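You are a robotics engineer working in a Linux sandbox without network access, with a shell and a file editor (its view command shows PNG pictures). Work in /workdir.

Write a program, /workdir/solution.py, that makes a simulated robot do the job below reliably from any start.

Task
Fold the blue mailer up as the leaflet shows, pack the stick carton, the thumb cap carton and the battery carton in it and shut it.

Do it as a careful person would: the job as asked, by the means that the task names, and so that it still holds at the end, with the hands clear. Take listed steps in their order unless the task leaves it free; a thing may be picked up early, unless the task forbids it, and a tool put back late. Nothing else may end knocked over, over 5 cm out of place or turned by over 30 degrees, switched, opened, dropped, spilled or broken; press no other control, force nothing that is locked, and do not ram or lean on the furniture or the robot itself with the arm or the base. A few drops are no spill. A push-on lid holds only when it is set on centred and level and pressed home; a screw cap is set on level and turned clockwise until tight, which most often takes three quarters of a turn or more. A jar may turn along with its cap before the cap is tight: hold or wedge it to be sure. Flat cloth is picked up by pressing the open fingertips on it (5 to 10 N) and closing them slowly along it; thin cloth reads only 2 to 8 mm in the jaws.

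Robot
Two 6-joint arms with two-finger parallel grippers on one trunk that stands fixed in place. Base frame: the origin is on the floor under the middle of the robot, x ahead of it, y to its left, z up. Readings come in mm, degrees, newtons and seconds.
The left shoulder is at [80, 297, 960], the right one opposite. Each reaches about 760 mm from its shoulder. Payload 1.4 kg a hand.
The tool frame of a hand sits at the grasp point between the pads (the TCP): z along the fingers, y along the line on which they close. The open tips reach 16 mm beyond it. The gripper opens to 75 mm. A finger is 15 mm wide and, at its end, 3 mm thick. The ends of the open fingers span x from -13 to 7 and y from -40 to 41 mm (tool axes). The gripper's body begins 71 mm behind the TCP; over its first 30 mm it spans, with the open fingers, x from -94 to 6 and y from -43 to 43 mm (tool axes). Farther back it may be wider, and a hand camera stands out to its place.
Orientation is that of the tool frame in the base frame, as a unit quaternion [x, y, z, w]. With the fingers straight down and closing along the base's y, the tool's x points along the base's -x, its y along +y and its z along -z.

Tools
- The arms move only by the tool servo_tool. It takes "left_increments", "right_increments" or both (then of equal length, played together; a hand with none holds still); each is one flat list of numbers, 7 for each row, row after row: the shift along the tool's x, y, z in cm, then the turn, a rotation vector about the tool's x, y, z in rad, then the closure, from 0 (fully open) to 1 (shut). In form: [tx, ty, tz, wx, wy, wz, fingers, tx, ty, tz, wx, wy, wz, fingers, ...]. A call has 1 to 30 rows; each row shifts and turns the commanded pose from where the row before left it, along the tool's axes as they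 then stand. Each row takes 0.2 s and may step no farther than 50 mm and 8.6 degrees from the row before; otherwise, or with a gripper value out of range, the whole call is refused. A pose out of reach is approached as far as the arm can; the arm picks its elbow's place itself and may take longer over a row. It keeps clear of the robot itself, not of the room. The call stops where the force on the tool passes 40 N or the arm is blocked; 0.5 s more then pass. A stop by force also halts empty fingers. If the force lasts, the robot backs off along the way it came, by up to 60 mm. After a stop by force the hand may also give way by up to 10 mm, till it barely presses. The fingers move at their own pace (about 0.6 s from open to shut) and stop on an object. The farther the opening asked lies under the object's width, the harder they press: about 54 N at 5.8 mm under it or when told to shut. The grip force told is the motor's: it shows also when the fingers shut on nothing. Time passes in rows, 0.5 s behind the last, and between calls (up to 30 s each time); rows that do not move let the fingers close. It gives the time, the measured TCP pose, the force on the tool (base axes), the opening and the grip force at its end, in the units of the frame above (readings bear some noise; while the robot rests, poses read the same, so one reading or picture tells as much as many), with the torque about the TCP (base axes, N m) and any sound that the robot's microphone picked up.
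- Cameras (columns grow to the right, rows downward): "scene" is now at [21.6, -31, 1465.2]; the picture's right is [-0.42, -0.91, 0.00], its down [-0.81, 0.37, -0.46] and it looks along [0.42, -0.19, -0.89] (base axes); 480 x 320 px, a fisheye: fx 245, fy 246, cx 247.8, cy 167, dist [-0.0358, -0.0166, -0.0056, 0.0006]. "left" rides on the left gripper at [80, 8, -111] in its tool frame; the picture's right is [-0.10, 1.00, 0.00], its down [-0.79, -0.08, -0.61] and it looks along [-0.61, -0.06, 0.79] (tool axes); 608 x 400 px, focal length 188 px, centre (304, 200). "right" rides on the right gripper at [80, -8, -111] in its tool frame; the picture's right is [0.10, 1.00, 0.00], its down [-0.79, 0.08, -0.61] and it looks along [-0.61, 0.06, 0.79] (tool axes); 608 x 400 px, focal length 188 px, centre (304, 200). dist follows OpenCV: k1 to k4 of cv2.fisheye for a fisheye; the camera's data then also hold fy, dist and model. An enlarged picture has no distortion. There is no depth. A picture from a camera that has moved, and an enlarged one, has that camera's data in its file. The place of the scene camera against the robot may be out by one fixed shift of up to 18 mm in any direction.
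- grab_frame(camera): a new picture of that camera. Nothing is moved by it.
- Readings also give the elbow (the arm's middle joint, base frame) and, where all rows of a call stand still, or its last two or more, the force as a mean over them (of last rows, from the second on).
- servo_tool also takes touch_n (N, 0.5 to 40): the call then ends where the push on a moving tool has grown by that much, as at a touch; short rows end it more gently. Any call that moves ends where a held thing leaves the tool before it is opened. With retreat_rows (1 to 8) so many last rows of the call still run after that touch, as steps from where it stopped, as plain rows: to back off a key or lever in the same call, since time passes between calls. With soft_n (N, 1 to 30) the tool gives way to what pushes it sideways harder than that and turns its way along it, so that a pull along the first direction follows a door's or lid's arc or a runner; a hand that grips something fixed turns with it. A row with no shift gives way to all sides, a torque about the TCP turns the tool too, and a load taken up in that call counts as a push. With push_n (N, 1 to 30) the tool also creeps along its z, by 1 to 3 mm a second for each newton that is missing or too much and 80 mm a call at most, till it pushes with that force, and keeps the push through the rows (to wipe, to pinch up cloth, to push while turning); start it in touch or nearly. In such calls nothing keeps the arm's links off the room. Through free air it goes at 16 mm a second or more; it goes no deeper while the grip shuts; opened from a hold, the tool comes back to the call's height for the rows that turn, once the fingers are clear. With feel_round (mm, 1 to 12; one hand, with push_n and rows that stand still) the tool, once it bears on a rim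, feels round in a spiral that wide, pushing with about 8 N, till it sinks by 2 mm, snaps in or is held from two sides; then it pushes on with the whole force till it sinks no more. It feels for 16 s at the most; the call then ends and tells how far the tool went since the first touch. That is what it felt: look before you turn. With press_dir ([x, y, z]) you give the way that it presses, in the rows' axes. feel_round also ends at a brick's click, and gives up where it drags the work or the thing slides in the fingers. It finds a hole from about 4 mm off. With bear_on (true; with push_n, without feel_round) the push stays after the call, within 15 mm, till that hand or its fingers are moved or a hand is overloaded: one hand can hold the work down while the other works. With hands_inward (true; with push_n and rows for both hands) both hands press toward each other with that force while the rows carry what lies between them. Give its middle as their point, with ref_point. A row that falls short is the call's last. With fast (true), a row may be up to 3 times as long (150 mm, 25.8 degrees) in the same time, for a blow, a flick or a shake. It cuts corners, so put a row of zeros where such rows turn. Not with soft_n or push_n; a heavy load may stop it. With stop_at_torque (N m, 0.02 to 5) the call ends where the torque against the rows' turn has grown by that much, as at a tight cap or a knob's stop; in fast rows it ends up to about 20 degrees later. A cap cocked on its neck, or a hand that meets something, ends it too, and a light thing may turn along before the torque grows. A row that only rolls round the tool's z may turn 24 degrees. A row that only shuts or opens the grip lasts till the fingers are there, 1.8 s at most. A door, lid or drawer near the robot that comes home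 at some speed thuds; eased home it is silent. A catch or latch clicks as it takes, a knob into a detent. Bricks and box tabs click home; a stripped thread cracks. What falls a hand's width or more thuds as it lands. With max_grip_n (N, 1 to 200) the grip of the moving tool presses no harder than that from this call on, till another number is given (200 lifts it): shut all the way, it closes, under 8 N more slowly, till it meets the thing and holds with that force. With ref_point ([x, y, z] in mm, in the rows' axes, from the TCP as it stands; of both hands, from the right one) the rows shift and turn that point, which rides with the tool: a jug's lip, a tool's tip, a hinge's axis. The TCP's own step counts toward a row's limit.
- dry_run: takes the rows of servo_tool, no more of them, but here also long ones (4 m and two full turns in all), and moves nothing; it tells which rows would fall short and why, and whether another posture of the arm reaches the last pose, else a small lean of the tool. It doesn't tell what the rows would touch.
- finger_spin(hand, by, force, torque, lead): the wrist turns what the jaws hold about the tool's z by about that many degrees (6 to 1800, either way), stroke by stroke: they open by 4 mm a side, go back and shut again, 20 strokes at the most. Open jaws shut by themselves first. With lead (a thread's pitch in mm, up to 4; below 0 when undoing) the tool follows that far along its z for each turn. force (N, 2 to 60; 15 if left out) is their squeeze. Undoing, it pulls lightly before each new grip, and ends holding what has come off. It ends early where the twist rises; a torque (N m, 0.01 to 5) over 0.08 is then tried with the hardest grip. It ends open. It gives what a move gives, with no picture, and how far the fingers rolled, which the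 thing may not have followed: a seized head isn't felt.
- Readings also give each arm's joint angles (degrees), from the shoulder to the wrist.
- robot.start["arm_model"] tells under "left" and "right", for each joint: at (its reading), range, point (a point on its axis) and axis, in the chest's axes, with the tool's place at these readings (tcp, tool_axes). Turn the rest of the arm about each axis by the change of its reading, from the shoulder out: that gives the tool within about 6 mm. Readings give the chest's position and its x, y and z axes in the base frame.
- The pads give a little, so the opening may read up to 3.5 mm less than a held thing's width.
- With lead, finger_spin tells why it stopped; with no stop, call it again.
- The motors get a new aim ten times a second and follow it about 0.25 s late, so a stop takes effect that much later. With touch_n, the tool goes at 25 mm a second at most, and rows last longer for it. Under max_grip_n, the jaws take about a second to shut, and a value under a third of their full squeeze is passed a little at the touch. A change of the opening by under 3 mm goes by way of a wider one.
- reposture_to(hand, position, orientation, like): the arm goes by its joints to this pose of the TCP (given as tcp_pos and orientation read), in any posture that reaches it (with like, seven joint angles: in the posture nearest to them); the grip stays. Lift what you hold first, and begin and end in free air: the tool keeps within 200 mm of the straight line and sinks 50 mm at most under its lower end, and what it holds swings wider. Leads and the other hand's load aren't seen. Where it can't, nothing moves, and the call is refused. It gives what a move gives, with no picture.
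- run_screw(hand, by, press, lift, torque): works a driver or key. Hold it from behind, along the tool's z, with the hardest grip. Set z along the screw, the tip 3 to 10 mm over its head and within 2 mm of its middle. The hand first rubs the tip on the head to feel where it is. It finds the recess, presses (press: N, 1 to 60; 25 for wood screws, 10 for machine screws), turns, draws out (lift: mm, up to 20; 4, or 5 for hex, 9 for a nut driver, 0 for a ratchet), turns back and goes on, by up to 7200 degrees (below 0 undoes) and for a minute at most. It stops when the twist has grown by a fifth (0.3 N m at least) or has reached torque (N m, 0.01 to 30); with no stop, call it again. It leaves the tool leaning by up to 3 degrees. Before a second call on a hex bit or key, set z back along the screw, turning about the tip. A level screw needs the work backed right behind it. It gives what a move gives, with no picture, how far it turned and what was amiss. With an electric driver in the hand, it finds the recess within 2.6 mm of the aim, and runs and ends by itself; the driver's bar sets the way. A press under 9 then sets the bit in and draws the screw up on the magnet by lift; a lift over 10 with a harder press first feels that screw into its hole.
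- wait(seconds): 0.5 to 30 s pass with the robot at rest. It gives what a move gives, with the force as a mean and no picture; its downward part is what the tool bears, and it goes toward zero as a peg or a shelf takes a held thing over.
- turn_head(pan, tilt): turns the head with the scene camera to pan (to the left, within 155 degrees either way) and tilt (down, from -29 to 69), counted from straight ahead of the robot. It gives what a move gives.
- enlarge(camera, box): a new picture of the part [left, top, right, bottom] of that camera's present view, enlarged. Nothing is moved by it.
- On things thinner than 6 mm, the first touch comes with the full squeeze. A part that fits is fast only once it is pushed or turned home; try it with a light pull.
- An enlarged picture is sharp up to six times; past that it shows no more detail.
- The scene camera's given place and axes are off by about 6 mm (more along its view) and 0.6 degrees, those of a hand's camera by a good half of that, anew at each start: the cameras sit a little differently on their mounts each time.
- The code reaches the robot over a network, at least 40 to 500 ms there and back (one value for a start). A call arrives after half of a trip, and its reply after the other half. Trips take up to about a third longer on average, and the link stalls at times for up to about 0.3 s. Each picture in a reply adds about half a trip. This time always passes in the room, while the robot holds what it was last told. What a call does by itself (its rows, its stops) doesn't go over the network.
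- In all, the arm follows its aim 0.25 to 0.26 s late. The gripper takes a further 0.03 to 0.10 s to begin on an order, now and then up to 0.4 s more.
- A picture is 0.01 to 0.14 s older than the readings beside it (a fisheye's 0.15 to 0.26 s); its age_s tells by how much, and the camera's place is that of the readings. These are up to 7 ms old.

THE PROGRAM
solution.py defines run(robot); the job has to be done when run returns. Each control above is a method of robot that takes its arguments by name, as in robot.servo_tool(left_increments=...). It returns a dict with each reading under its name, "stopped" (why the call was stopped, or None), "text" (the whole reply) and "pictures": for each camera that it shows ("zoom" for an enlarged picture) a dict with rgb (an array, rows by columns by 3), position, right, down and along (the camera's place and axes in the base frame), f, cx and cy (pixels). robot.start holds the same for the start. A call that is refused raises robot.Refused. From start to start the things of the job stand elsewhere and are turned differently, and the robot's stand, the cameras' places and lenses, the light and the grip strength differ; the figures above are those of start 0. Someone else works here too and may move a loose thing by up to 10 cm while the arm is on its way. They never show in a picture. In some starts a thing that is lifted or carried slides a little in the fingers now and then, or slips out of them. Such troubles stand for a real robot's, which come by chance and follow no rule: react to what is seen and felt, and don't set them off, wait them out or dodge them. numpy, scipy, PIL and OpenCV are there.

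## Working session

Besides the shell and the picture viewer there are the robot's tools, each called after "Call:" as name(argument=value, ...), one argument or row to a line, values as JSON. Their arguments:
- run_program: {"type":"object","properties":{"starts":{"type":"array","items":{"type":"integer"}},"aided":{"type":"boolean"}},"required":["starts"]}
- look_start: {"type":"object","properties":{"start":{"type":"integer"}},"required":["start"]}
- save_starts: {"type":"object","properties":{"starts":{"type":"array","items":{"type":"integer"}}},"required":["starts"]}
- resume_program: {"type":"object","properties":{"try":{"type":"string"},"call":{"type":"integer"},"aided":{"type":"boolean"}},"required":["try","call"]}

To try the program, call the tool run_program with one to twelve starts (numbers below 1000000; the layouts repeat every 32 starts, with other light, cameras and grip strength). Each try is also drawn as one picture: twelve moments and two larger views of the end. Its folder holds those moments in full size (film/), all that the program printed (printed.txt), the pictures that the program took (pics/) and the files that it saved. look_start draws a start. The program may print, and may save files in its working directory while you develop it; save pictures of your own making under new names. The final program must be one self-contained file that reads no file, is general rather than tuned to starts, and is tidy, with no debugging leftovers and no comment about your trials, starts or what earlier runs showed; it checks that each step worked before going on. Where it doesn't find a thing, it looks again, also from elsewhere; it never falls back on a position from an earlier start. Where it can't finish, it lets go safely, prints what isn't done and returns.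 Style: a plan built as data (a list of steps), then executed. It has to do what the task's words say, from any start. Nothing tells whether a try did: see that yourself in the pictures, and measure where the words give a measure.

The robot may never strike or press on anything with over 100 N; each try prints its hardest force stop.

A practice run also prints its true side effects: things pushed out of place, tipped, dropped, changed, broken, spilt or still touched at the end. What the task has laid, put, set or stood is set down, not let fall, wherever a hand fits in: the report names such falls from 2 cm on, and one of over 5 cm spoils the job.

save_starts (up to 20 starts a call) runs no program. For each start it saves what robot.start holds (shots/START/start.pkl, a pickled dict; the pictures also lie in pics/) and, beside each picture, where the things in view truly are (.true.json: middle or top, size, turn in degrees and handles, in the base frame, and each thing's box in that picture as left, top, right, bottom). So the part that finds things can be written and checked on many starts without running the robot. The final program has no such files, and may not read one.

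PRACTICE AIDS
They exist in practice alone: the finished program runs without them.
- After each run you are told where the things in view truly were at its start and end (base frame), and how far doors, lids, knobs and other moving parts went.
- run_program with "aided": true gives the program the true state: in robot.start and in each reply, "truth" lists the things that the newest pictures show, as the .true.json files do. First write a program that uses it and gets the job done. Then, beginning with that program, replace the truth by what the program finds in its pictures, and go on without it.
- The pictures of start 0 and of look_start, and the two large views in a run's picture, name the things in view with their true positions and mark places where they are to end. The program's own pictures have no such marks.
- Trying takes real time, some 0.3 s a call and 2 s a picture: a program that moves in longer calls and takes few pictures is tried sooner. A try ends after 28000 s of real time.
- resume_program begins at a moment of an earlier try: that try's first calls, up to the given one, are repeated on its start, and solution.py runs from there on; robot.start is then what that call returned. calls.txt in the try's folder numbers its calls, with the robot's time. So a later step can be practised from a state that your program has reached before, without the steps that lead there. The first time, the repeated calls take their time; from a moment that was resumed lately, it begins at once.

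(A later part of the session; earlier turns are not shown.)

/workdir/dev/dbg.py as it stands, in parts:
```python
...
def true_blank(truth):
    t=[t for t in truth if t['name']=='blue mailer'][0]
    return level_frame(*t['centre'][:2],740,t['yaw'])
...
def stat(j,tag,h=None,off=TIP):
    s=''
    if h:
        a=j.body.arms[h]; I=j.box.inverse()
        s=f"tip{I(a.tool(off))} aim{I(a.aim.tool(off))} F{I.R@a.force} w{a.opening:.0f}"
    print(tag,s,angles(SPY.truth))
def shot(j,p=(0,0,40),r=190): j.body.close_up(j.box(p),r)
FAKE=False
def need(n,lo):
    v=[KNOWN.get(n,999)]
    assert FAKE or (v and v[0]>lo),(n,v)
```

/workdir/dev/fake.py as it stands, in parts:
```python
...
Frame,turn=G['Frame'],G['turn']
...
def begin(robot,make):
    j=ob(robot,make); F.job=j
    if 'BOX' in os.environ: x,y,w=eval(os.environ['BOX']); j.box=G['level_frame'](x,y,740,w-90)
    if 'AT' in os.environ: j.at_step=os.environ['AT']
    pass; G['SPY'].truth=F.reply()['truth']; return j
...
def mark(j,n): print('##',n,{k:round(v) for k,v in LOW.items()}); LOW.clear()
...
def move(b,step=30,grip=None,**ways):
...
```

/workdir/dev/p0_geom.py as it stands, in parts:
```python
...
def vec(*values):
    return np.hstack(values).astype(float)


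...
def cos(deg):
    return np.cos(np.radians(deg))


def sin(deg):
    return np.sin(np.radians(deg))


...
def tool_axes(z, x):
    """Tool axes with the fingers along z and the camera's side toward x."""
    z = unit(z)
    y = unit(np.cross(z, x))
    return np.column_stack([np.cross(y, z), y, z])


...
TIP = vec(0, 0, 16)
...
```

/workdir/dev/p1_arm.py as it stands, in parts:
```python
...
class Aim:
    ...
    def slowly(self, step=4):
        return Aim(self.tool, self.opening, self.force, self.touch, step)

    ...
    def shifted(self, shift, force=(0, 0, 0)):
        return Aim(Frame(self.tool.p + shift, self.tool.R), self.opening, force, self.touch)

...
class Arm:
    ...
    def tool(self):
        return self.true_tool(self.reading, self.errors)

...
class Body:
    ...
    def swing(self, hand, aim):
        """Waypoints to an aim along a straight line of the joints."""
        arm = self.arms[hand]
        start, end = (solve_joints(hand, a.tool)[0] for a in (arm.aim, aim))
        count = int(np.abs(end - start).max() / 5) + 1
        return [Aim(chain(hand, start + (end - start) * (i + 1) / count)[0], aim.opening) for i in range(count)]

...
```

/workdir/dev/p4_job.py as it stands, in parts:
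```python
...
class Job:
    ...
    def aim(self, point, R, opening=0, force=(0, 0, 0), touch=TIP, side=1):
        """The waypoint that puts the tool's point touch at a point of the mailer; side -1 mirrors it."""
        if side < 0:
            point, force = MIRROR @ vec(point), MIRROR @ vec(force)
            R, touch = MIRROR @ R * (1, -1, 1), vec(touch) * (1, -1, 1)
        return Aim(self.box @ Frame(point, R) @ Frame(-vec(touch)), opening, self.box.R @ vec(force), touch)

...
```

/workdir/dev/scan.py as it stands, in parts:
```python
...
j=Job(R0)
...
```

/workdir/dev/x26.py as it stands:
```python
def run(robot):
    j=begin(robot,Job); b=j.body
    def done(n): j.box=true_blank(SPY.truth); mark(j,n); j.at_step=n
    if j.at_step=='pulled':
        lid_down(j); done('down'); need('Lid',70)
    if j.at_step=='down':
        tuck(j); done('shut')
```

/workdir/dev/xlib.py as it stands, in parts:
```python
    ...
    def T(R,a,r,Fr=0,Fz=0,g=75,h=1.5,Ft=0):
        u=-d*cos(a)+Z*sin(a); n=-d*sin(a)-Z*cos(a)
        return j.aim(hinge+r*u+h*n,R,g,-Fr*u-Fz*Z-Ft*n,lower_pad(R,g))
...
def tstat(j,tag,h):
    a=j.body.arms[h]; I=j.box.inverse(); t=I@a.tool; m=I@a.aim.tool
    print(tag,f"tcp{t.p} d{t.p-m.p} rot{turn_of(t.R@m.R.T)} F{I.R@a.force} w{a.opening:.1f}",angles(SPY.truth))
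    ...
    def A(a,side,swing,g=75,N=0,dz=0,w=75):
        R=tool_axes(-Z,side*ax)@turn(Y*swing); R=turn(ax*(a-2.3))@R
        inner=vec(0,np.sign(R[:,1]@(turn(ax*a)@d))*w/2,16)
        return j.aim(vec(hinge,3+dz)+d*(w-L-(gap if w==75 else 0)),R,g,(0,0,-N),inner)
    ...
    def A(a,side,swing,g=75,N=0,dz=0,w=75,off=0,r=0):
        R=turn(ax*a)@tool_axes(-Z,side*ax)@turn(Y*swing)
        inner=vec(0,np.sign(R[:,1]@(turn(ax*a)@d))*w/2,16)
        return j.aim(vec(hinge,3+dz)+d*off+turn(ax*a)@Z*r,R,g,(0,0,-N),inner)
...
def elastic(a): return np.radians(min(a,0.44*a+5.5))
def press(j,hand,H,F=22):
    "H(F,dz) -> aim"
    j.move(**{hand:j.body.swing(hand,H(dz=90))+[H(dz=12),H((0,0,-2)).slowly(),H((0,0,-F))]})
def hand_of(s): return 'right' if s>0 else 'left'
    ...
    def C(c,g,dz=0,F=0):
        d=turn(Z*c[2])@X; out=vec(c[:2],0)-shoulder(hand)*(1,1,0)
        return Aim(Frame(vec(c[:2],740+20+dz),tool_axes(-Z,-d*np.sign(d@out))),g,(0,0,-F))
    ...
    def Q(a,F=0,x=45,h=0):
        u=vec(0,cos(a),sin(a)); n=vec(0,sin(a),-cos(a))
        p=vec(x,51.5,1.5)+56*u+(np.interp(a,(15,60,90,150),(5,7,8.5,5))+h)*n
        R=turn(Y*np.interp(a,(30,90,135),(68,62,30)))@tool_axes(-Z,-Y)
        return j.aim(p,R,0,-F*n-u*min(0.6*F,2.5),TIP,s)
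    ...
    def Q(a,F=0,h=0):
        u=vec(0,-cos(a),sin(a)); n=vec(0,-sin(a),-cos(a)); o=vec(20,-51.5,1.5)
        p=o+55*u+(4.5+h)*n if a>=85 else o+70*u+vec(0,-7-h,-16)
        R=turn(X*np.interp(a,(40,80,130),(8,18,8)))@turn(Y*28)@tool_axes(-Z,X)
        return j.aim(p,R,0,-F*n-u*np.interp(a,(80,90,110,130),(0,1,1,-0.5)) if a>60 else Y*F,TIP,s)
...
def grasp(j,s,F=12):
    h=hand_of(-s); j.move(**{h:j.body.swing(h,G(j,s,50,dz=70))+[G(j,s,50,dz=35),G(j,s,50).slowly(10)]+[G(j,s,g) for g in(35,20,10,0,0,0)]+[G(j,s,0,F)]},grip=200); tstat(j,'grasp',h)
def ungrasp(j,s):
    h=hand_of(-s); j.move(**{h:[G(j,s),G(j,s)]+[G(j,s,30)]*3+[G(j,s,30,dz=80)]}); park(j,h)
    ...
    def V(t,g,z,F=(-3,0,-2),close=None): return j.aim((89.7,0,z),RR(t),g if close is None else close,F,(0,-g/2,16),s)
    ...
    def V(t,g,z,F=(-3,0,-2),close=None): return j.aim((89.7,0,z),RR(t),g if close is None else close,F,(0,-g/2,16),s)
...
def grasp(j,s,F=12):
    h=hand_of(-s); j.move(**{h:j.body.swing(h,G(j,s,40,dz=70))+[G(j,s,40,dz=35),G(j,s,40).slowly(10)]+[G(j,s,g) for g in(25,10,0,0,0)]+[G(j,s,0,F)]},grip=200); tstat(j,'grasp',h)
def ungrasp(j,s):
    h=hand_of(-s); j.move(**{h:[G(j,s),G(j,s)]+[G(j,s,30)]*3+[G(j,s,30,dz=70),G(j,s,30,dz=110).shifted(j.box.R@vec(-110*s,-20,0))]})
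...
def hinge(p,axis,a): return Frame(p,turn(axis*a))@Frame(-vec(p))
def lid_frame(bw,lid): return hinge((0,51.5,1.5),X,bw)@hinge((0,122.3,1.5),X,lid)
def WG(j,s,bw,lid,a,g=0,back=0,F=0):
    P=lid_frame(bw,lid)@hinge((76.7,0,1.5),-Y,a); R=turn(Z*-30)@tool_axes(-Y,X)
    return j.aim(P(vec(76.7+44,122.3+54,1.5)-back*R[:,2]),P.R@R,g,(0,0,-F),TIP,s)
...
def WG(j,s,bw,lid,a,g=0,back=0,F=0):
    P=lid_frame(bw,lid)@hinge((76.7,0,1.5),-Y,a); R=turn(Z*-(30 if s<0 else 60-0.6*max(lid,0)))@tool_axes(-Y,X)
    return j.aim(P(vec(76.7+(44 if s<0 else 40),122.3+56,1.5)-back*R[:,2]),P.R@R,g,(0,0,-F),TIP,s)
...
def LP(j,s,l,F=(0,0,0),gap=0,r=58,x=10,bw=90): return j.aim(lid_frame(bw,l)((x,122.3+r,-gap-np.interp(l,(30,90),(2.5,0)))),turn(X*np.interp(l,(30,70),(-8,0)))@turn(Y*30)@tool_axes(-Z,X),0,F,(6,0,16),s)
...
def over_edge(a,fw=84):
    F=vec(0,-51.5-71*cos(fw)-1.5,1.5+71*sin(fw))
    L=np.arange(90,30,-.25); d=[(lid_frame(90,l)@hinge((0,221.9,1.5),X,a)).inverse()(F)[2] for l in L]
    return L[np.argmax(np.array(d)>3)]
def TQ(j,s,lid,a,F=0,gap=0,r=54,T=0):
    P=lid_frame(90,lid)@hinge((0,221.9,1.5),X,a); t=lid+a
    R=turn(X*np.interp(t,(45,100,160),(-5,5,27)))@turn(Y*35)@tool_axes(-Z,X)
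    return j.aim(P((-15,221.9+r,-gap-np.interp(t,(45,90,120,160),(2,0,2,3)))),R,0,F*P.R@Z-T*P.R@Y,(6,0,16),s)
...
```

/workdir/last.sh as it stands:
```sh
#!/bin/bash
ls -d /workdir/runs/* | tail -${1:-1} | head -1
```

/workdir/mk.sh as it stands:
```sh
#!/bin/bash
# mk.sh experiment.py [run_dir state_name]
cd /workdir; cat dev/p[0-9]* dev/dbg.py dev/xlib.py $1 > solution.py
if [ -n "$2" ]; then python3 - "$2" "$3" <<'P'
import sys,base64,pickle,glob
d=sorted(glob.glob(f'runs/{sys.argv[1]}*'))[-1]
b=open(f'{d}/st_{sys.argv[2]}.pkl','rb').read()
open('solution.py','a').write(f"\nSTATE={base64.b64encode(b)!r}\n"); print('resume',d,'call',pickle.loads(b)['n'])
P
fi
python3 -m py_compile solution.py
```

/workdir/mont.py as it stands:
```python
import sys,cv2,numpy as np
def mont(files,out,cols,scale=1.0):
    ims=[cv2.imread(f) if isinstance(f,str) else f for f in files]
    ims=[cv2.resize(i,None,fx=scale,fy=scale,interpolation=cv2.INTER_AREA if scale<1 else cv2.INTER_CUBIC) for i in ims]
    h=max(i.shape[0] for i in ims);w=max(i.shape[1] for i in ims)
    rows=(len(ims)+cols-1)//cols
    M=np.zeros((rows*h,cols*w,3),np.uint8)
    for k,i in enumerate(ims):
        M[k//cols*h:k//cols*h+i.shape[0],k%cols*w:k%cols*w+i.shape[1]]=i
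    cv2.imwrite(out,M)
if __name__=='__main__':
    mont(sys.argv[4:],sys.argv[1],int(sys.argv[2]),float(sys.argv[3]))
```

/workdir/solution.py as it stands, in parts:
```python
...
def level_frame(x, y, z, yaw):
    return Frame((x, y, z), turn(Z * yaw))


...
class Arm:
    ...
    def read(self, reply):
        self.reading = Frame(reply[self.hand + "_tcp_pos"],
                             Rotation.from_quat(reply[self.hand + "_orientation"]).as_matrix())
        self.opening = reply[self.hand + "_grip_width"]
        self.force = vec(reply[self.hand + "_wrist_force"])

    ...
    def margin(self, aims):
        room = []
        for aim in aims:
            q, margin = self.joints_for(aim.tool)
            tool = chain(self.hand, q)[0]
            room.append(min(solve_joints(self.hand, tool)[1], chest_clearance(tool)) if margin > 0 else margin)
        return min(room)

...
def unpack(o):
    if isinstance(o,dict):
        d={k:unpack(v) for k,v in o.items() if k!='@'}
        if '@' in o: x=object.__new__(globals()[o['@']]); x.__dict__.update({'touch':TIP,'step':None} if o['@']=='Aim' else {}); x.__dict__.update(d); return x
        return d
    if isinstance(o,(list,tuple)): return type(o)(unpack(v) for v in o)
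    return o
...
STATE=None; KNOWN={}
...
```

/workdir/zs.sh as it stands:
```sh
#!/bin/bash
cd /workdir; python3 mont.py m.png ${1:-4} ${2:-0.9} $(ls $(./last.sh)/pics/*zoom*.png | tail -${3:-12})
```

```bash
cd /workdir && cat >> dev/xlib.py <<'E'
def HT(j,s,g=13,t=52): return lambda F=(0,0,0),dz=0: j.aim((85.5+dz*.3,-12,74+dz),turn(Y*t)@turn(X*25)@tool_axes(-Z,-Y),g,F,(7,g/2+1,16),s)
def lid_down(j,top=47):
    b=j.body; bw=90
    j.move(**{hand_of(s):[WG(j,s,bw,top,87,F=5)]*2 for s in(1,-1)}); tstat(j,'more','left'); b.robot.wait(seconds=30); b.robot.wait(seconds=30)
    def off(s):
        h=hand_of(s); A=lambda *a:WG(j,s,bw,top-5,87,*a)
        j.move(**{h:[A(0)]+[A(26)]*3+[A(26,35),A(26,45).shifted(j.box.R@vec(20*s,0,20)),A(26,45).shifted(j.box.R@vec(90*s,0,30))]},grip=200); shot(j,(0,20,100),180); tstat(j,'away',h)
    off(1); old=j.box; j.box=new=true_blank(SPY.truth)
    press(j,'right',HT(j,1),16); shot(j,(60,0,80),120); stat(j,'hold','right',vec(7,7.5,16))
    j.box=old; off(-1); j.box=true_blank(SPY.truth); l0=KNOWN.get('Lid',25); mark(j,'held')
    j.move(left=b.swing('left',LP(j,-1,l0,gap=25,x=110,r=80).shifted(Z*30))+[LP(j,-1,l0,gap=25,r=80),LP(j,-1,l0,r=80)])
    j.move(left=[LP(j,-1,l,vec(0,-cos(l),-sin(l))*(1+0.28*np.radians(min(l-l0+8,40))/.08),r=80) for l in range(int(l0)+4,88,4)]+[LP(j,-1,88,(0,0,-7),r=80)],step=15); shot(j,(0,0,70),160); stat(j,'down','left')
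def tuck(j,s=-1):
    b=j.body; h=hand_of(s); o=hand_of(-s); mv=lambda w,**k:j.move(**{h:w},**k); Q=lambda *a,**k:TQ(j,s,*a,**k)
    b.robot.wait(seconds=5)
    mv([LP(j,s,l,r=80) for l in (85,70,55,45)]+[LP(j,s,40,gap=20,r=80)]); shot(j,(0,0,100),180); stat(j,'free',h); l0=KNOWN.get('Lid',46); mark(j,'trapped')
    mv([Q(l0,0,gap=20),Q(l0,0)]+[Q(l,np.interp(l,(l0,86),(0,10)),1) for l in np.linspace(l0,86,8)],step=15); stat(j,'edge',h)
    F=lambda a:1+0.24*elastic(a)/.045
    for A in(range(15,56,5),range(60,86,5),range(88,101,2)):
        mv([Q(over_edge(a),a,F(a),T=np.interp(a,(40,80),(0,1.5)),r=np.interp(a,(85,100),(54,48))) for a in A],step=12); shot(j,(0,-20,80),160); stat(j,f'to {A[-1]} {over_edge(A[-1])}',h)
    mv([Q(l,a,F(a),r=48,T=1.5) for l,a in((50,103),(46,108),(45,114),(45,120))],step=12); shot(j,(0,-20,80),160); stat(j,'clear',h)
    mv([Q(l,np.interp(l,(45,60,70),(120,116,110)),F(110),r=np.interp(l,(45,55,70),(48,44,28)),T=-1) for l in range(48,71,3)],step=12); shot(j,(0,-20,80),160); stat(j,'in',h)
    mv([Q(70,105,0,gap=15,r=28),Q(70,105,0,gap=15,r=28).shifted(Z*70)]); shot(j,(0,-20,80),160); stat(j,'off',h)
    P=lambda l,F=0,gap=0:LP(j,s,l,(0,0,-F),gap,r=82)
    mv([P(60,gap=20),P(60)]+[P(l,4).slowly(6) for l in range(65,91,5)]+[P(90,14)]*3); shot(j,(0,0,70),150); stat(j,'shut',h)
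    j.move(**{h:[P(90),P(90,gap=100)],o:[HT(j,-s)(),HT(j,-s)(dz=100)]}); b.robot.wait(seconds=5); shot(j,(0,0,70),150); stat(j,'end',h)
E
./mk.sh dev/x26.py 071 pulled && python3 dev/fake.py 2>&1 | grep -E '!!|##|Error' | head -30
```

```text
resume runs/071_start11 call 183
   !! right margin 2 chest 28 at [170.5 -77.5 136.9] q [ 42.   1. 173. -68. 127.  13.]
## held {'rm': 2, 'rc': 25, 'lm': 17, 'lc': 25}
   !! left margin 3 chest 282 at [-12.8  46.3 173.8] q [ 29.  60.  31.  81.  61. -55.]
## down {'lm': 3, 'lc': 37}
## trapped {'lm': 18, 'lc': 99}
## shut {'lm': 22, 'lc': 98, 'rm': 39, 'rc': 80}
```

Call:
resume_program(
  try="071_start11",
  call=183,
  aided=true,
)

```text
start 11: the program crashed; ended at 607 s after 12 calls; force stops 0; side effects: spares box back is still touched; spares box lid is still touched; picture: runs/073_start11/film.png
truly, at the start (base frame, mm): blue mailer middle [407.0, 59.0, 741.0], turned -83.0 degrees; stick carton middle [381.0, -243.0, 748.0], turned 163.0 degrees; blue mailer inside top [411.0, 59.0, 743.0], turned -83.0 degrees; thumb cap carton middle [583.0, -174.0, 748.0], turned 2.0 degrees; battery carton middle [354.0, -139.0, 748.0], turned -106.0 degrees; blue mailer front wall middle [321.0, 48.0, 741.0], turned to 0.0 degrees (shut 90.0, open 0.0); blue mailer right front ear middle [336.0, -59.0, 741.0], turned to -0.0 degrees (shut 90.0, open 0.0); blue mailer left front ear middle [308.0, 155.0, 741.0], turned to -0.0 degrees (shut 90.0, open 0.0); blue mailer right inner wall middle [432.0, -140.0, 741.0], turned to -0.0 degrees (shut 90.0, open 0.0); blue mailer right wall top middle [428.0, -103.0, 741.0], turned to -0.0 degrees (shut 90.0, open 0.0); blue mailer right outer wall middle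 [423.0, -64.0, 741.0], turned to -0.0 degrees (shut 90.0, open 0.0); blue mailer left outer wall middle [391.0, 182.0, 741.0], turned to -0.0 degrees (shut 90.0, open 0.0); blue mailer left wall top middle [386.0, 220.0, 741.0], turned to -0.0 degrees (shut 90.0, open 0.0); blue mailer back wall middle [493.0, 70.0, 741.0], turned to -0.0 degrees (shut 90.0, open 0.0); blue mailer right back ear middle [505.0, -37.0, 741.0], turned to 0.0 degrees (shut 90.0, open 0.0); blue mailer left inner wall middle [381.0, 258.0, 741.0], turned to -0.0 degrees (shut 90.0, open 0.0)
truly, at the end (base frame, mm): blue mailer middle [340.0, -4.0, 741.0], turned -80.0 degrees; stick carton middle [393.0, -212.0, 748.0], turned -179.0 degrees; blue mailer inside top [344.0, -3.0, 743.0], turned -80.0 degrees; thumb cap carton middle [583.0, -174.0, 748.0], turned 2.0 degrees; battery carton middle [499.0, -279.0, 748.0], turned 178.0 degrees; blue mailer back wall middle [390.0, 5.0, 777.0], turned to 91.1 degrees (shut 90.0, open 0.0); blue mailer right outer wall middle [355.0, -91.0, 777.0], turned to 89.7 degrees (shut 90.0, open 0.0); blue mailer lid middle [369.0, 1.0, 858.0], turned to 23.1 degrees (shut 90.0, open 0.0); blue mailer right inner wall middle [354.0, -84.0, 779.0], turned to 98.9 degrees (shut 90.0, open 0.0); blue mailer right wall top middle [355.0, -88.0, 813.0], turned to 80.4 degrees (shut 90.0, open 0.0); blue mailer right front ear middle [323.0, -93.0, 778.0], turned to 89.5 degrees (shut 90.0, open 0.0); blue mailer left wall top middle [325.0, 80.0, 813.0], turned to 89.8 degrees (shut 90.0, open 0.0); blue mailer left lid wing middle [332.0, 76.0, 847.0], turned to 84.0 degrees (shut 90.0, open 0.0); blue mailer left inner wall middle [325.0, 76.0,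 778.0], turned to 89.6 degrees (shut 90.0, open 0.0); blue mailer left outer wall middle [324.0, 83.0, 777.0], turned to 89.6 degrees (shut 90.0, open 0.0); blue mailer right lid wing middle [360.0, -80.0, 847.0], turned to 86.1 degrees (shut 90.0, open 0.0)
truly, parts that move: blue mailer front wall turns from 90 (shut) to 0 (open) degrees: 0 at the start, 0 to 84.5 on the way, 84.5 at the end; blue mailer right front ear turns from 90 (shut) to 0 (open) degrees: -0 at the start, -0 to 89.5 on the way, 89.5 at the end; blue mailer left front ear turns from 90 (shut) to 0 (open) degrees: -0 at the start, -0 to 89.7 on the way, 89.4 at the end; blue mailer right inner wall turns from 90 (shut) to 0 (open) degrees: -0 at the start, -0 to 98.9 on the way, 98.9 at the end; blue mailer right wall top turns from 90 (shut) to 0 (open) degrees: -0 at the start, -0 to 80.4 on the way, 80.4 at the end; blue mailer right outer wall turns from 90 (shut) to 0 (open) degrees: -0 at the start, -0 to 89.7 on the way, 89.7 at the end; blue mailer left outer wall turns from 90 (shut) to 0 (open) degrees: -0 at the start, -0 to 89.6 on the way, 89.6 at the end; blue mailer left wall top turns from 90 (shut) to 0 (open) degrees: -0 at the start, -0 to 89.8 on the way, 89.8 at the end
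more tcp[-77.4 -35.4  94.7] d[1.8 2.5 5.4] rot[ 1.7 -1.1  0.8] F[-0.6 -0.1  6.9] w2.7 M(431,0,741) -89 t0 FW=84 LFE=90 LLW=88 LOW=90 LWT=90 Lid=39 RFE=90 RIW=99 RLW=88 ROW=90 RWT=80
away tcp[169.5 -77.4 137.4] d[-1.   0.1  0.5] rot[-0.2 -0.1  0.2] F[-1.6  1.8 -0.8] w26.6 M(431,-1,741) -89 t0 BW=91 FW=84 LFE=90 LLW=88 LOW=90 LWT=90 Lid=39 RFE=90 RLW=88 RWT=80 TF=-6
hold tip[111.8 -45.5  10.9] aim[ 85.5 -12.   74. ] F[2.2 0.5 5.8] w12 M(431,-1,741) -89 t0 FW=84 LFE=90 LLW=88 LOW=90 LWT=90 Lid=39 RFE=90 RIW=99 RLW=88 ROW=90 RWT=80
away tcp[-168.7  -76.2  147.7] d[1.4 0.3 0.9] rot[ 0.4 -0.2 -0.3] F[ 1.5  2.6 -1. ] w26.2 M(431,-3,741) -89 t0 BW=91 FW=84 LFE=89 LLW=84 LOW=90 LWT=90 RFE=90 RIW=99 RLW=86 ROW=90 RWT=80
## held call 192 M(431,-3,741) -89 t0 BW=91 FW=84 LFE=89 LLW=84 LOW=90 LWT=90 RFE=90 RIW=99 RLW=86 ROW=90 RWT=80
down tip[-18.6 -39.1  53.3] aim[ -4.8 -28.4  79.7] F[-2.  -0.9  0.3] w0 M(340,-4,741) -80 t0 BW=91 LIW=90 LLW=84 LOW=90 LWT=90 Lid=23 RFE=90 RIW=99 RLW=86 ROW=90 RWT=80
## down call 195 M(340,-4,741) -80 t0 BW=91 LIW=90 LLW=84 LOW=90 LWT=90 Lid=23 RFE=90 RIW=99 RLW=86 ROW=90 RWT=80
Traceback (most recent call last):
  File "solution.py", line 1165, in run
    lid_down(j); done('down'); need('Lid',70)
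                               ~~~~^^^^^^^^^^
  File "solution.py", line 591, in need
    assert FAKE or (v and v[0]>lo),(n,v)
           ^^^^^^^^^^^^^^^^^^^^^^^
AssertionError: ('Lid', [23.1])
```

```bash
cd /workdir && cat >> dev/xlib.py <<'E'
def HT(j,s,t=24): return lambda F=(0,0,0),dz=0: j.aim((84+dz*.3,-20,74+dz),turn(Y*t)@turn(X*22)@tool_axes(-Z,-Y),0,F,(7,0,16),s)
def land(j,h,H,F,mask=(1,1,0)):
    b=j.body; arm=b.arms[h]; A=H(dz=8)
    j.move(**{h:b.swing(h,H(dz=70))+[H(dz=25),A.slowly(8)]}); stat(j,'above',h,A.touch)
    j.move(**{h:[H((0,0,-2)).slowly(),H((0,0,-5))]}); stat(j,'landed',h,A.touch)
    j.move(**{h:[H((0,0,-F))]}); stat(j,'pressed',h,A.touch)
    assert FAKE or (arm.tool(A.touch)-H().tool(A.touch))[2]>-8
def lid_down(j,top=47):
    b=j.body; bw=90
    j.move(**{hand_of(s):[WG(j,s,bw,top,87,F=5)]*2 for s in(1,-1)}); tstat(j,'more','left'); b.robot.wait(seconds=10)
    def off(s):
        h=hand_of(s); A=lambda *a:WG(j,s,bw,top-5,87,*a)
        j.move(**{h:[A(0)]+[A(26)]*3+[A(26,35),A(26,45).shifted(j.box.R@vec(20*s,0,20)),A(26,45).shifted(j.box.R@vec(70*s,10,40))]},grip=200); shot(j,(0,20,100),180); tstat(j,'away',h)
    off(1); old=j.box; j.box=new=true_blank(SPY.truth)
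    land(j,'right',HT(j,1),20); shot(j,(60,0,80),120)
    j.box=old; off(-1); j.box=true_blank(SPY.truth); l0=KNOWN.get('Lid',25); mark(j,'held')
    L=lambda *a,**k:LP(j,-1,*a,**{'x':-15,'r':80,**k})
    j.move(left=b.swing('left',L(l0,gap=20,x=110,r=70).shifted(Z*20))+[L(l0,gap=20,r=70),L(l0,r=75)])
    j.move(left=[L(l,vec(0,-cos(l),-sin(l))*(1+0.28*np.radians(min(l-l0+8,40))/.08)) for l in range(int(l0)+4,88,4)]+[L(88,(0,0,-7))],step=15); shot(j,(0,0,70),160); stat(j,'down','left')
def TQ(j,s,lid,a,F=0,gap=0,r=54,T=0):
    P=lid_frame(90,lid)@hinge((0,221.9,1.5),X,a); t=lid+a
    R=turn(X*np.interp(t,(45,100,160),(-5,5,27)))@turn(Y*35)@tool_axes(-Z,X)
    return j.aim(P((-10,221.9+r,-gap-np.interp(t,(45,90,120,160),(2,0,2,3)))),R,0,F*P.R@Z-T*P.R@Y,(6,0,16),s)
E
./mk.sh dev/x26.py 071 pulled && python3 dev/fake.py 2>&1 | grep -E '!!|##|Error' | head -30
```

```text
resume runs/071_start11 call 183
## held {'rm': 8, 'rc': 25, 'lm': 22, 'lc': 25}
   !! left margin 1 chest 277 at [ 12.2  46.  162.6] q [ 32.  66.  21.  83.  61. -52.]
   !! arms 18 mm at row 15 balls [13, 15]
## down {'lm': 1, 'lc': 42}
## trapped {'lm': 18, 'lc': 99}
## shut {'lm': 22, 'lc': 98, 'rm': 52, 'rc': 73}
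```

```bash
cd /workdir && sed -i "s/{'x':-15,'r':80,\*\*k}/{'x':5,'r':80,**k}/; s/L(l0,gap=20,r=70),L(l0,r=75)/L(l0,gap=14,r=70),L(l0,r=75)/" dev/xlib.py && ./mk.sh dev/x26.py 071 pulled && python3 dev/fake.py 2>&1 | grep -E '!!|##|Error' | head -30
```

```text
resume runs/071_start11 call 183
## held {'rm': 8, 'rc': 25, 'lm': 22, 'lc': 25}
## down {'lm': 6, 'lc': 42}
## trapped {'lm': 18, 'lc': 99}
## shut {'lm': 22, 'lc': 98, 'rm': 52, 'rc': 73}
```

Call:
resume_program(
  try="071_start11",
  call=183,
  aided=true,
)

```text
start 11: the program crashed; ended at 559 s after 13 calls; force stops 0; side effects: spares box right side is still touched; spares box right roll is still touched; spares box lid is still touched; spares box flap is still touched; spares box right dust is still touched; picture: runs/074_start11/film.png
truly, at the start (base frame, mm): blue mailer middle [407.0, 59.0, 741.0], turned -83.0 degrees; stick carton middle [381.0, -243.0, 748.0], turned 163.0 degrees; blue mailer inside top [411.0, 59.0, 743.0], turned -83.0 degrees; thumb cap carton middle [583.0, -174.0, 748.0], turned 2.0 degrees; battery carton middle [354.0, -139.0, 748.0], turned -106.0 degrees; blue mailer front wall middle [321.0, 48.0, 741.0], turned to 0.0 degrees (shut 90.0, open 0.0); blue mailer right front ear middle [336.0, -59.0, 741.0], turned to -0.0 degrees (shut 90.0, open 0.0); blue mailer left front ear middle [308.0, 155.0, 741.0], turned to -0.0 degrees (shut 90.0, open 0.0); blue mailer right inner wall middle [432.0, -140.0, 741.0], turned to -0.0 degrees (shut 90.0, open 0.0); blue mailer right wall top middle [428.0, -103.0, 741.0], turned to -0.0 degrees (shut 90.0, open 0.0); blue mailer right outer wall middle [423.0, -64.0, 741.0], turned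 to -0.0 degrees (shut 90.0, open 0.0); blue mailer left outer wall middle [391.0, 182.0, 741.0], turned to -0.0 degrees (shut 90.0, open 0.0); blue mailer left wall top middle [386.0, 220.0, 741.0], turned to -0.0 degrees (shut 90.0, open 0.0); blue mailer back wall middle [493.0, 70.0, 741.0], turned to -0.0 degrees (shut 90.0, open 0.0); blue mailer right back ear middle [505.0, -37.0, 741.0], turned to 0.0 degrees (shut 90.0, open 0.0); blue mailer left inner wall middle [381.0, 258.0, 741.0], turned to -0.0 degrees (shut 90.0, open 0.0)
truly, at the end (base frame, mm): blue mailer middle [409.0, 5.0, 741.0], turned -75.0 degrees; stick carton middle [393.0, -212.0, 748.0], turned -179.0 degrees; blue mailer inside top [413.0, 6.0, 743.0], turned -75.0 degrees; thumb cap carton middle [583.0, -174.0, 748.0], turned 2.0 degrees; battery carton middle [499.0, -279.0, 748.0], turned 178.0 degrees; blue mailer lid middle [440.0, 14.0, 859.0], turned to 20.6 degrees (shut 90.0, open 0.0); blue mailer right wall top middle [431.0, -77.0, 812.0], turned to 95.0 degrees (shut 90.0, open 0.0); blue mailer right lid wing middle [438.0, -72.0, 849.0], turned to 79.1 degrees (shut 90.0, open 0.0); blue mailer right front ear middle [400.0, -85.0, 777.0], turned to 89.4 degrees (shut 90.0, open 0.0); blue mailer right outer wall middle [432.0, -80.0, 777.0], turned to 89.6 degrees (shut 90.0, open 0.0); blue mailer right inner wall middle [430.0, -73.0, 777.0], turned to 84.4 degrees (shut 90.0, open 0.0); blue mailer tuck flap middle [397.0, 2.0, 924.0], turned to 30.8 degrees (shut 90.0, open 0.0); blue mailer back wall middle [458.0, 19.0, 777.0], turned to 91.1 degrees (shut 90.0, open 0.0); blue mailer left lid wing middle [396.0, 92.0, 849.0], turned to 67.9 degrees (shut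 90.0, open 0.0); blue mailer front wall middle [356.0, -9.0, 776.0], turned to 84.7 degrees (shut 90.0, open 0.0); blue mailer left wall top middle [387.0, 88.0, 812.0], turned to 95.8 degrees (shut 90.0, open 0.0)
truly, parts that move: blue mailer front wall turns from 90 (shut) to 0 (open) degrees: 0 at the start, 0 to 84.7 on the way, 84.7 at the end; blue mailer right front ear turns from 90 (shut) to 0 (open) degrees: -0 at the start, -0 to 89.7 on the way, 89.4 at the end; blue mailer left front ear turns from 90 (shut) to 0 (open) degrees: -0 at the start, -0 to 89.7 on the way, 89.5 at the end; blue mailer right inner wall turns from 90 (shut) to 0 (open) degrees: -0 at the start, -0 to 98.9 on the way, 84.4 at the end; blue mailer right wall top turns from 90 (shut) to 0 (open) degrees: -0 at the start, -0 to 95 on the way, 95 at the end; blue mailer right outer wall turns from 90 (shut) to 0 (open) degrees: -0 at the start, -0 to 90.1 on the way, 89.6 at the end; blue mailer left outer wall turns from 90 (shut) to 0 (open) degrees: -0 at the start, -0 to 89.6 on the way, 89.6 at the end; blue mailer left wall top turns from 90 (shut) to 0 (open) degrees: -0 at the start, -0 to 95.8 on the way, 95.8 at the end
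more tcp[-77.4 -35.4  94.7] d[1.8 2.5 5.4] rot[ 1.7 -1.1  0.8] F[-0.6 -0.1  6.9] w2.7 M(431,0,741) -89 t0 FW=84 LFE=90 LLW=88 LOW=90 LWT=90 Lid=39 RFE=90 RIW=99 RLW=88 ROW=90 RWT=80
away tcp[148.6 -66.7 148.6] d[-1.9  0.9  1.7] rot[0.3 0.1 0.2] F[-1.9  1.1 -2.3] w26.6 M(431,-1,741) -89 t0 BW=91 FW=84 LFE=90 LLW=88 LOW=90 LWT=90 Lid=39 RFE=90 RLW=88 RWT=80 TF=-5
above tip[ 86.6 -20.9  81.2] aim[ 86.4 -20.   82. ] F[0.7 0.5 0.9] w0 M(431,-1,741) -89 t0 FW=84 LFE=90 LLW=88 LOW=90 LWT=90 Lid=39 RFE=90 RIW=99 RLW=88 ROW=90 RWT=80
landed tip[ 88.2 -23.3  71.5] aim[ 84. -20.  74.] F[ 1.  -0.1  8.5] w0 M(431,-1,741) -89 t0 FW=84 LFE=90 LLW=88 LOW=90 LWT=90 Lid=39 RFE=90 RIW=99 RLW=88 ROW=90 RWT=80
pressed tip[ 90.1 -25.7  67.6] aim[ 84. -20.  74.] F[ 1.6 -0.4 22.7] w0 M(431,-1,741) -89 t0 FW=84 LFE=90 LLW=88 LOW=90 LWT=90 Lid=39 RFE=90 RIW=99 RLW=88 ROW=90 RWT=80
away tcp[-146.8  -65.8  158.4] d[3.3 0.7 1.6] rot[ 0.6 -0.6 -0.1] F[ 1.7  1.4 -1.6] w26.2 M(431,0,741) -89 t0 BW=91 FW=84 LFE=90 LLW=83 LWT=90 Lid=21 RFE=90 RIW=99 RLW=84 ROW=90 RWT=80
## held call 193 M(431,0,741) -89 t0 BW=91 FW=84 LFE=90 LLW=83 LWT=90 Lid=21 RFE=90 RIW=99 RLW=84 ROW=90 RWT=80
down tip[  4.1  12.9 115.6] aim[  0.2 -28.4  79.7] F[-2.9  4.4 18.7] w0 M(409,5,741) -75 t0 BW=91 FW=85 LLW=68 LWT=96 Lid=21 RFE=89 RIW=84 RLW=79 ROW=90 RWT=95 TF=31
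## down call 196 M(409,5,741) -75 t0 BW=91 FW=85 LLW=68 LWT=96 Lid=21 RFE=89 RIW=84 RLW=79 ROW=90 RWT=95 TF=31
Traceback (most recent call last):
  File "solution.py", line 1188, in run
    lid_down(j); done('down'); need('Lid',70)
                               ~~~~^^^^^^^^^^
  File "solution.py", line 591, in need
    assert FAKE or (v and v[0]>lo),(n,v)
           ^^^^^^^^^^^^^^^^^^^^^^^
AssertionError: ('Lid', [20.6])
```

```bash
cd /workdir && ./zs.sh 2 1 4
```

```text
(no output)
```

View /workdir/m.png

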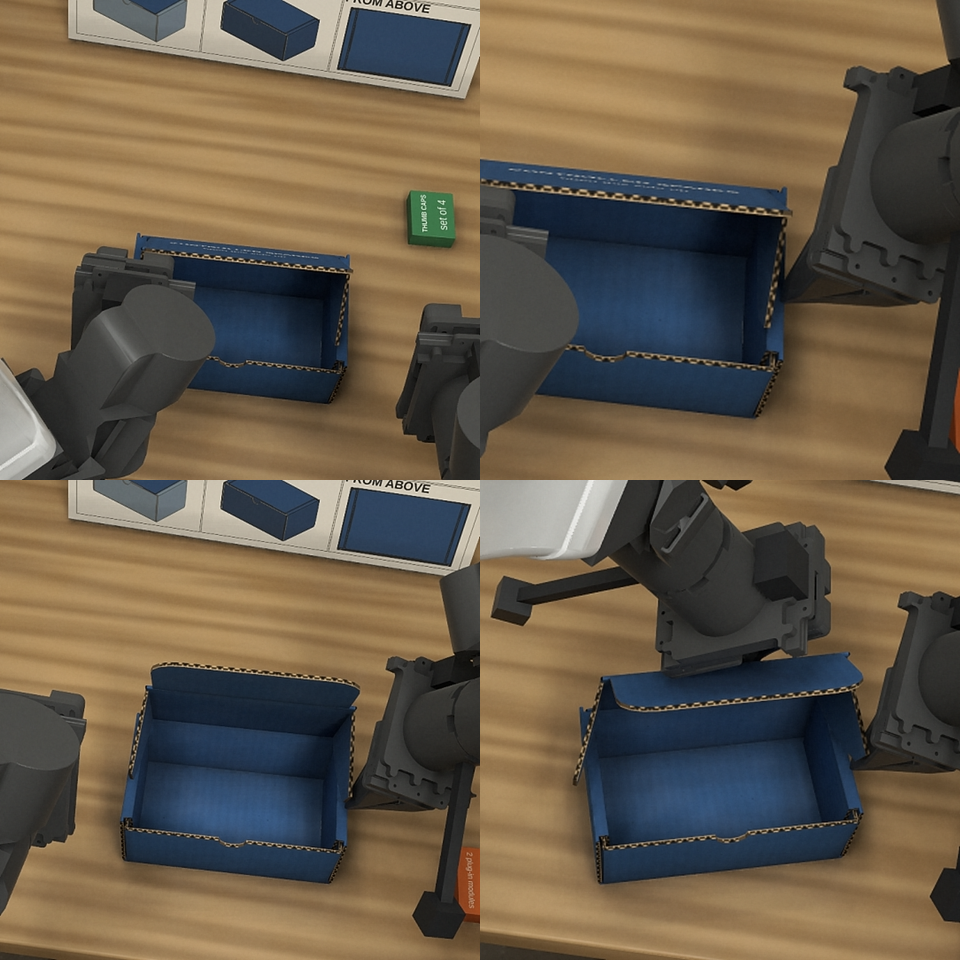

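```bash
cd /workdir && cat dev/scan.py; cat > /tmp/s1.py <<'E'
exec(open('/workdir/solution.py').read())
d=pickle.loads(base64.b64decode(STATE)); j=unpack(d['job'])
def TK(j,s,lid,a,beta,flip):
    P=lid_frame(90,lid)@hinge((0,221.9,1.5),X,a); R=tool_axes((-cos(beta),-sin(beta),0),Y*flip if beta<80 else -X*flip)
    return j.aim(P((45,221.9+36,1.5)),P.R@R,0,side=s)
for bx in (392,420,450):
  for yaw in (0,):
    j.box=level_frame(bx,10,740,-90+yaw)
    for flip in (1,-1):
      for beta in (20,35,50,65,90):
        print(bx,flip,beta,[round(j.body.arms['right'].margin([TK(j,1,l,a,beta,flip)])) for l,a in((0,0),(-10,30),(-20,60),(-30,90),(-35,120),(-35,135),(-20,135),(-10,90))],
          [round(j.body.arms['left'].margin([TK(j,-1,l,a,beta,flip)])) for l,a in((0,0),(-10,30),(-20,60),(-30,90),(-35,120),(-35,135),(-20,135),(-10,90))])
E
python3 /tmp/s1.py
```

```text
import glob,pickle,itertools
exec(''.join(open(f).read() for f in sorted(glob.glob('/workdir/dev/p[0-9]*'))))
class R0: start=pickle.load(open('/workdir/shots/11/start.pkl','rb'))
j=Job(R0)
def mg(hand,a):
    arm=j.body.arms[hand]; import copy; c=copy.copy(arm); c.rows_to(a); return min(arm.margin([a]),solve_joints(hand,c.command)[1])
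BOXES=[(380,55,0),(380,130,0),(405,55,0),(405,130,0),(380,55,-15),(380,130,-15),(405,55,-15),(430,55,-15)]
def row(tag,hand,f):
    o=[]
    for x,y,w in BOXES: j.box=level_frame(x,y,740,w-90); r=f(); o.append(min(mg(hand,a) for a in (r if isinstance(r,list) else [r])))
    print(f'{tag:28s}',' '.join(f'{v:4.0f}' for v in o))
print(BOXES)
392 1 20 [-2, -1, 5, 12, 7, -5, -20, 8] [2, 6, 11, 16, 11, -5, -20, 12]
392 1 35 [3, 5, 9, 14, 1, -15, -33, 5] [9, 10, 13, 18, 5, -15, -33, 9]
392 1 50 [4, 5, 8, 13, -1, -24, -43, 4] [9, 10, 12, 17, -1, -24, -43, 6]
392 1 65 [2, 2, 4, 10, -3, -30, -51, 6] [7, 6, 9, 14, -4, -30, -51, 8]
392 1 90 [-1, -4, -3, -1, 3, -32, -57, 11] [-1, -2, -1, 4, 4, -32, -57, 15]
392 -1 20 [20, 25, 30, 30, -3, -20, -35, -1] [22, 26, 30, 34, -3, -20, -36, 2]
392 -1 35 [35, 42, 47, 33, -5, -27, -44, 1] [37, 43, 48, 34, -6, -27, -44, 3]
392 -1 50 [34, 59, 52, 35, -3, -29, -47, 5] [30, 57, 52, 35, -4, -29, -48, 7]
392 -1 65 [20, 50, 61, 41, 0, -27, -47, 13] [16, 47, 57, 41, 2, -28, -48, 15]
392 -1 90 [-17, 25, 56, 47, 16, -20, -47, 32] [-16, 24, 55, 46, 18, -21, -47, 31]
420 1 20 [-4, 1, 6, 13, 11, 0, -15, 13] [3, 7, 11, 17, 16, 1, -15, 17]
420 1 35 [4, 6, 9, 14, 6, -10, -27, 10] [10, 11, 14, 18, 10, -10, -27, 13]
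420 1 50 [5, 6, 9, 14, 1, -18, -37, 8] [10, 11, 13, 18, 4, -18, -37, 11]
420 1 65 [3, 3, 6, 11, -1, -24, -45, 9] [8, 8, 10, 15, 2, -24, -44, 11]
420 1 90 [-5, -2, -1, 1, 6, -26, -51, 13] [-4, 0, 0, 6, 8, -27, -51, 17]
420 -1 20 [20, 24, 29, 32, -1, -15, -30, 4] [22, 26, 29, 32, 3, -15, -30, 7]
420 -1 35 [34, 41, 48, 39, 0, -21, -38, 4] [36, 43, 48, 40, -1, -21, -38, 7]
420 -1 50 [27, 58, 56, 41, -2, -23, -42, 8] [25, 55, 52, 41, 0, -24, -42, 10]
420 -1 65 [11, 46, 60, 46, 3, -22, -42, 15] [10, 44, 55, 46, 5, -23, -43, 17]
420 -1 90 [-16, 17, 51, 50, 18, -15, -41, 34] [-15, 18, 53, 49, 20, -16, -41, 35]
450 1 20 [-2, 2, 7, 13, 17, 3, -10, 18] [5, 8, 12, 17, 21, 7, -10, 22]
450 1 35 [6, 7, 10, 15, 11, -4, -22, 14] [11, 12, 15, 19, 15, -4, -22, 18]
450 1 50 [6, 7, 10, 14, 6, -13, -31, 12] [11, 12, 14, 18, 10, -12, -31, 15]
450 1 65 [5, 4, 7, 12, 4, -18, -38, 12] [9, 9, 11, 16, 7, -18, -38, 15]
450 1 90 [-17, 0, -3, 3, 9, -21, -45, 14] [-16, 1, 2, 8, 11, -21, -44, 18]
450 -1 20 [19, 24, 27, 30, 5, -9, -24, 8] [21, 25, 29, 31, 8, -9, -24, 12]
450 -1 35 [30, 40, 46, 44, 2, -15, -32, 8] [27, 42, 47, 42, 5, -16, -32, 11]
450 -1 50 [15, 49, 54, 47, 3, -18, -36, 11] [13, 48, 50, 43, 6, -18, -36, 14]
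450 -1 65 [-4, 35, 58, 50, 7, -17, -37, 17] [-6, 35, 53, 46, 9, -17, -37, 19]
450 -1 90 [-25, 7, 43, 52, 20, -11, -35, 35] [-24, 9, 44, 51, 23, -11, -35, 36]
```

```bash
cd /workdir && cat >> dev/xlib.py <<'E'
def tuck_frame(lid,a): return lid_frame(90,lid)@hinge((0,221.9,1.5),X,a)
def TK(j,s,lid,a,g=0,back=0,F=0):
    P=tuck_frame(lid,a); beta=np.interp(a,(0,100),(60,80)); R=tool_axes((-cos(beta),-sin(beta),0),X)
    return j.aim(P(vec(38,221.9+33,1.5)-back*R[:,2]),P.R@R,g,F*vec(0,cos(lid),sin(lid)),TIP,s)
def tuck_fold(j,s):
    b=j.body; h=hand_of(s); mv=lambda w,**k:j.move(**{h:w},**k); l0=KNOWN.get('Lid',0); T=lambda *a,**k:TK(j,s,*a,**k)
    mv(b.swing(h,T(l0,0,40,55).shifted(j.box.R@X*s*20))+[T(l0,0,40,45),T(l0,0,40).slowly(10)]+[T(l0,0,g) for g in(25,12,0,0,0)],grip=200); tstat(j,'pinch',h)
    L=lambda a:np.interp(a,(0,40,130),(l0,-8,-42))
    mv([T(L(a),a,F=(0.24*elastic(a)+0.28*elastic(-L(a)))/.1) for a in range(5,131,5)]); b.robot.wait(seconds=15); shot(j,(0,20,110),190); tstat(j,'bent',h)
    mv([T(l,a) for l,a in zip(np.linspace(-42,14,12),np.linspace(130,66,12))]); tstat(j,'back',h)
    mv([T(4,66)]+[T(4,66,30)]*3+[T(4,66,30,50)]); shot(j,(0,20,110),190); tstat(j,'free',h)
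def WV(j,s,a,F=0,gap=0,out=0,hold=False):
    u=vec(cos(a),-sin(a),0); n=vec(sin(a),cos(a),0)
    p=vec(76.7,51.5,126)+np.interp(a,(90,150),(40,36))*u+(np.interp(a,(0,30,90,120),(9,4,1.5,1.5))+gap)*n+out*X
    g=min(60,np.interp(a,(90,115),(72,53.5))-p[1]) if hold else 60
    R=turn(Y*78)@tool_axes(-Z,X)
    return j.aim(p,R,g,-F*n,(0,-np.sign(R[1,1])*g/2,16),s)
def wing(j,s,top=160):
    b=j.body; h=hand_of(s); mv=lambda w,**k:j.move(**{h:w},**k); V=lambda *a,**k:WV(j,s,*a,**k)
    mv(b.swing(h,V(0,gap=18,out=50).shifted(Z*70))+[V(0,gap=18,out=40),V(0,gap=18),V(0)])
    F=lambda a:0.5+0.15*elastic(a)/.04*np.interp(a,(100,135),(1,.4))
    mv([V(a,F(a)) for a in range(5,91,5)]); shot(j,(40*s,20,110),150); stat(j,'90',h)
    mv([V(a,F(a),hold=True) for a in range(95,top+1,5)],step=12,grip=200); b.robot.wait(seconds=6); shot(j,(40*s,20,110),150); tstat(j,'top',h)
    mv([V(a,hold=True) for a in range(top-10,89,-10)]+[V(88,gap=25),V(88,gap=70)]); shot(j,(40*s,20,110),150); stat(j,'free',h)
def CV(j,s,l,a,g=None,F=0,up=0,on='tuck',tilt=None,r=66):
    front=tuck_frame(l,a)((0,221.9+40,0)); rear=lid_frame(90,l)((0,122.3+r,0)); d=rear-front
    t=np.degrees(np.arctan2(d[2],d[1])) if tilt is None else tilt
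    R=turn(X*t)@turn(Y*12)@tool_axes(-Z,X); g=np.linalg.norm(d) if g is None else g; sg=np.sign(R[1,1])
    return j.aim((front if on=='tuck' else rear)+vec(12,0,up),R,g,(0,0,-F),(5,sg*g/2*(-1 if on=='tuck' else 1),16),s)
def shut(j,s):
    b=j.body; h=hand_of(s); mv=lambda w,**k:j.move(**{h:w},**k); C=lambda *a,**k:CV(j,s,*a,**k); l0=KNOWN.get('Lid',0); a0=KNOWN.get('TF',65)
    mv(b.swing(h,C(l0,a0,75,up=25,tilt=0))+[C(l0,a0,75,tilt=0).slowly(8)]); shot(j,(0,0,110),170); stat(j,'at',h)
    mv([C(l,a0+min(10,(l-l0)/2),75,1.5,tilt=np.interp(l,(25,45),(0,-2))) for l in np.linspace(l0,45,10)],step=12); shot(j,(0,0,110),170); stat(j,'45',h)
    mv([C(45,a,F=2) for a in np.linspace(a0+10,114,9)]+[C(45,114,F=2)]*2,step=12); shot(j,(0,0,110),170); tstat(j,'squeezed',h)
    mv([C(l,114,F=2.5) for l in range(48,61,3)],step=12); shot(j,(0,0,110),170); tstat(j,'in',h)
    mv([C(62,105,g,3,on='lid',tilt=t) for g,t in((55,18),(65,8),(75,0))]+[C(l,100,75,4,on='lid',tilt=0).slowly(6) for l in range(66,91,4)]+[C(90,90,75,14,on='lid',tilt=0)]*3); shot(j,(0,0,70),150); stat(j,'shut',h)
    b.robot.wait(seconds=10)
    mv([C(90,90,75,on='lid',tilt=0),C(90,90,75,up=100,on='lid',tilt=0)]); b.robot.wait(seconds=5); shot(j,(0,0,70),150); stat(j,'end',h)
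E
cat > dev/x27.py <<'E'
def run(robot):
    j=begin(robot,Job); b=j.body
    def done(n): j.box=true_blank(SPY.truth); mark(j,n); j.at_step=n
    def see(): j.box=true_blank(SPY.truth)
    if j.at_step=='box':
        grasp(j,1,18); shot(j); see()
        tuck_fold(j,1); done('tucked'); need('TF',50)
    if j.at_step=='tucked':
        wing(j,1); done('wing1'); need('RLW',70)
    if j.at_step=='wing1':
        grasp(j,-1,18); ungrasp(j,1); shot(j); see()
        wing(j,-1); done('wing2'); need('LLW',70)
    if j.at_step=='wing2':
        ungrasp(j,-1); shot(j); see()
        shut(j,-1); done('shut')
E
./mk.sh dev/x27.py 069 box && python3 dev/fake.py 2>&1 | grep -E '!!|##|Error|line' | head -40
```

```text
resume runs/069_start11 call 177
   !! arms -1 mm at row 22 balls [8, 19]
   !! arms -4 mm at row 4 balls [8, 8]
   !! arms 24 mm at row 2 balls [18, 8]
## tucked {'lm': 45, 'lc': 96, 'rm': 5, 'rc': 45}
## wing1 {'rm': 7, 'rc': 93}
   !! left margin 2 chest 241 at [-171.2   26.8  203.8] q [  -3.   35.   80.   86.   31. -108.]
   !! left margin -1 chest 251 at [-171.3   39.2  205. ] q [  -4.   39.   75.   89.   29. -111.]
   !! left margin -5 chest 261 at [-171.9   51.4  205.6] q [  -4.   42.   70.   93.   27. -113.]
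   !! left margin -8 chest 270 at [-173.    63.5  205.6] q [  -5.   46.   66.   96.   24. -116.]
   !! left margin -12 chest 279 at [-174.6   75.2  205. ] q [  -6.   50.   61.  100.   22. -118.]
   !! left margin -15 chest 287 at [-176.6   86.7  203.7] q [  -6.   54.   56.  103.   20. -121.]
   !! left margin -19 chest 294 at [-179.2   97.8  201.8] q [  -7.   57.   51.  107.   17. -124.]
   !! left margin -22 chest 301 at [-182.4  108.5  199.3] q [  -8.   61.   47.  110.   15. -126.]
   !! left margin -15 chest 293 at [-179.   108.5  176. ] q [  -7.   61.   52.  103.   15. -124.]
   !! left margin -10 chest 288 at [-175.7  108.5  152.7] q [  -7.   62.   56.   98.   14. -123.]
   !! left margin -4 chest 285 at [-172.4  108.5  129.3] q [  -6.   63.   59.   92.   14. -121.]
   !! left margin -5 chest 224 at [-165.3   44.   129.3] q [  -7.   49.   86.   80.   15. -123.]
## wing2 {'rm': 13, 'rc': 84, 'lm': -22, 'lc': 99}
   !! left margin -1 chest 227 at [-159.4   44.9  129.4] q [  -5.   49.   84.   80.   17. -119.]
   !! left margin 1 chest 232 at [-153.5   45.8  129.4] q [  -3.   50.   81.   81.   20. -117.]
   !! left margin 2 chest 259 at [-111.5   53.9  139.8] q [  9.  52.  62.  86.  38. -98.]
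   !! left margin 0 chest 264 at [-101.3   56.1  145.4] q [ 11.  53.  57.  88.  43. -93.]
   !! left margin -1 chest 269 at [-91.   58.1 152.3] q [ 14.  54.  52.  89.  48. -88.]
   !! left margin -2 chest 272 at [-80.3  59.8 160.4] q [ 17.  54.  47.  90.  53. -83.]
   !! left margin -4 chest 274 at [-69.3  61.  169.8] q [ 20.  55.  42.  92.  57. -78.]
   !! left margin -5 chest 276 at [-58.   61.5 180.3] q [ 23.  56.  37.  93.  62. -73.]
   !! left margin -7 chest 276 at [-46.4  61.2 191.9] q [ 26.  57.  32.  95.  67. -69.]
   !! left margin -8 chest 275 at [-34.5  59.8 204.4] q [ 29.  58.  26.  96.  71. -64.]
   !! left margin -10 chest 274 at [-22.5  57.2 217.8] q [ 32.  59.  20.  98.  76. -59.]
   !! left margin -11 chest 271 at [-10.4  53.4 231.9] q [ 35.  60.  16.  99.  81. -54.]
   !! left margin -6 chest 272 at [-10.4  53.4 225.6] q [ 35.  55.  24.  94.  81. -54.]
   !! left margin -3 chest 269 at [-10.4  53.4 219.4] q [ 35.  53.  29.  91.  81. -54.]
   !! left margin -0 chest 266 at [-10.4  53.4 213.1] q [ 35.  52.  33.  88.  81. -54.]
   !! left margin 2 chest 264 at [-10.4  53.4 206.9] q [ 35.  51.  37.  86.  81. -54.]
   !! left margin 2 chest 262 at [-10.4  53.4 206.9] q [ 35.  51.  37.  86.  81. -54.]
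## shut {'rm': 43, 'rc': 92, 'lm': -11, 'lc': 99}
```

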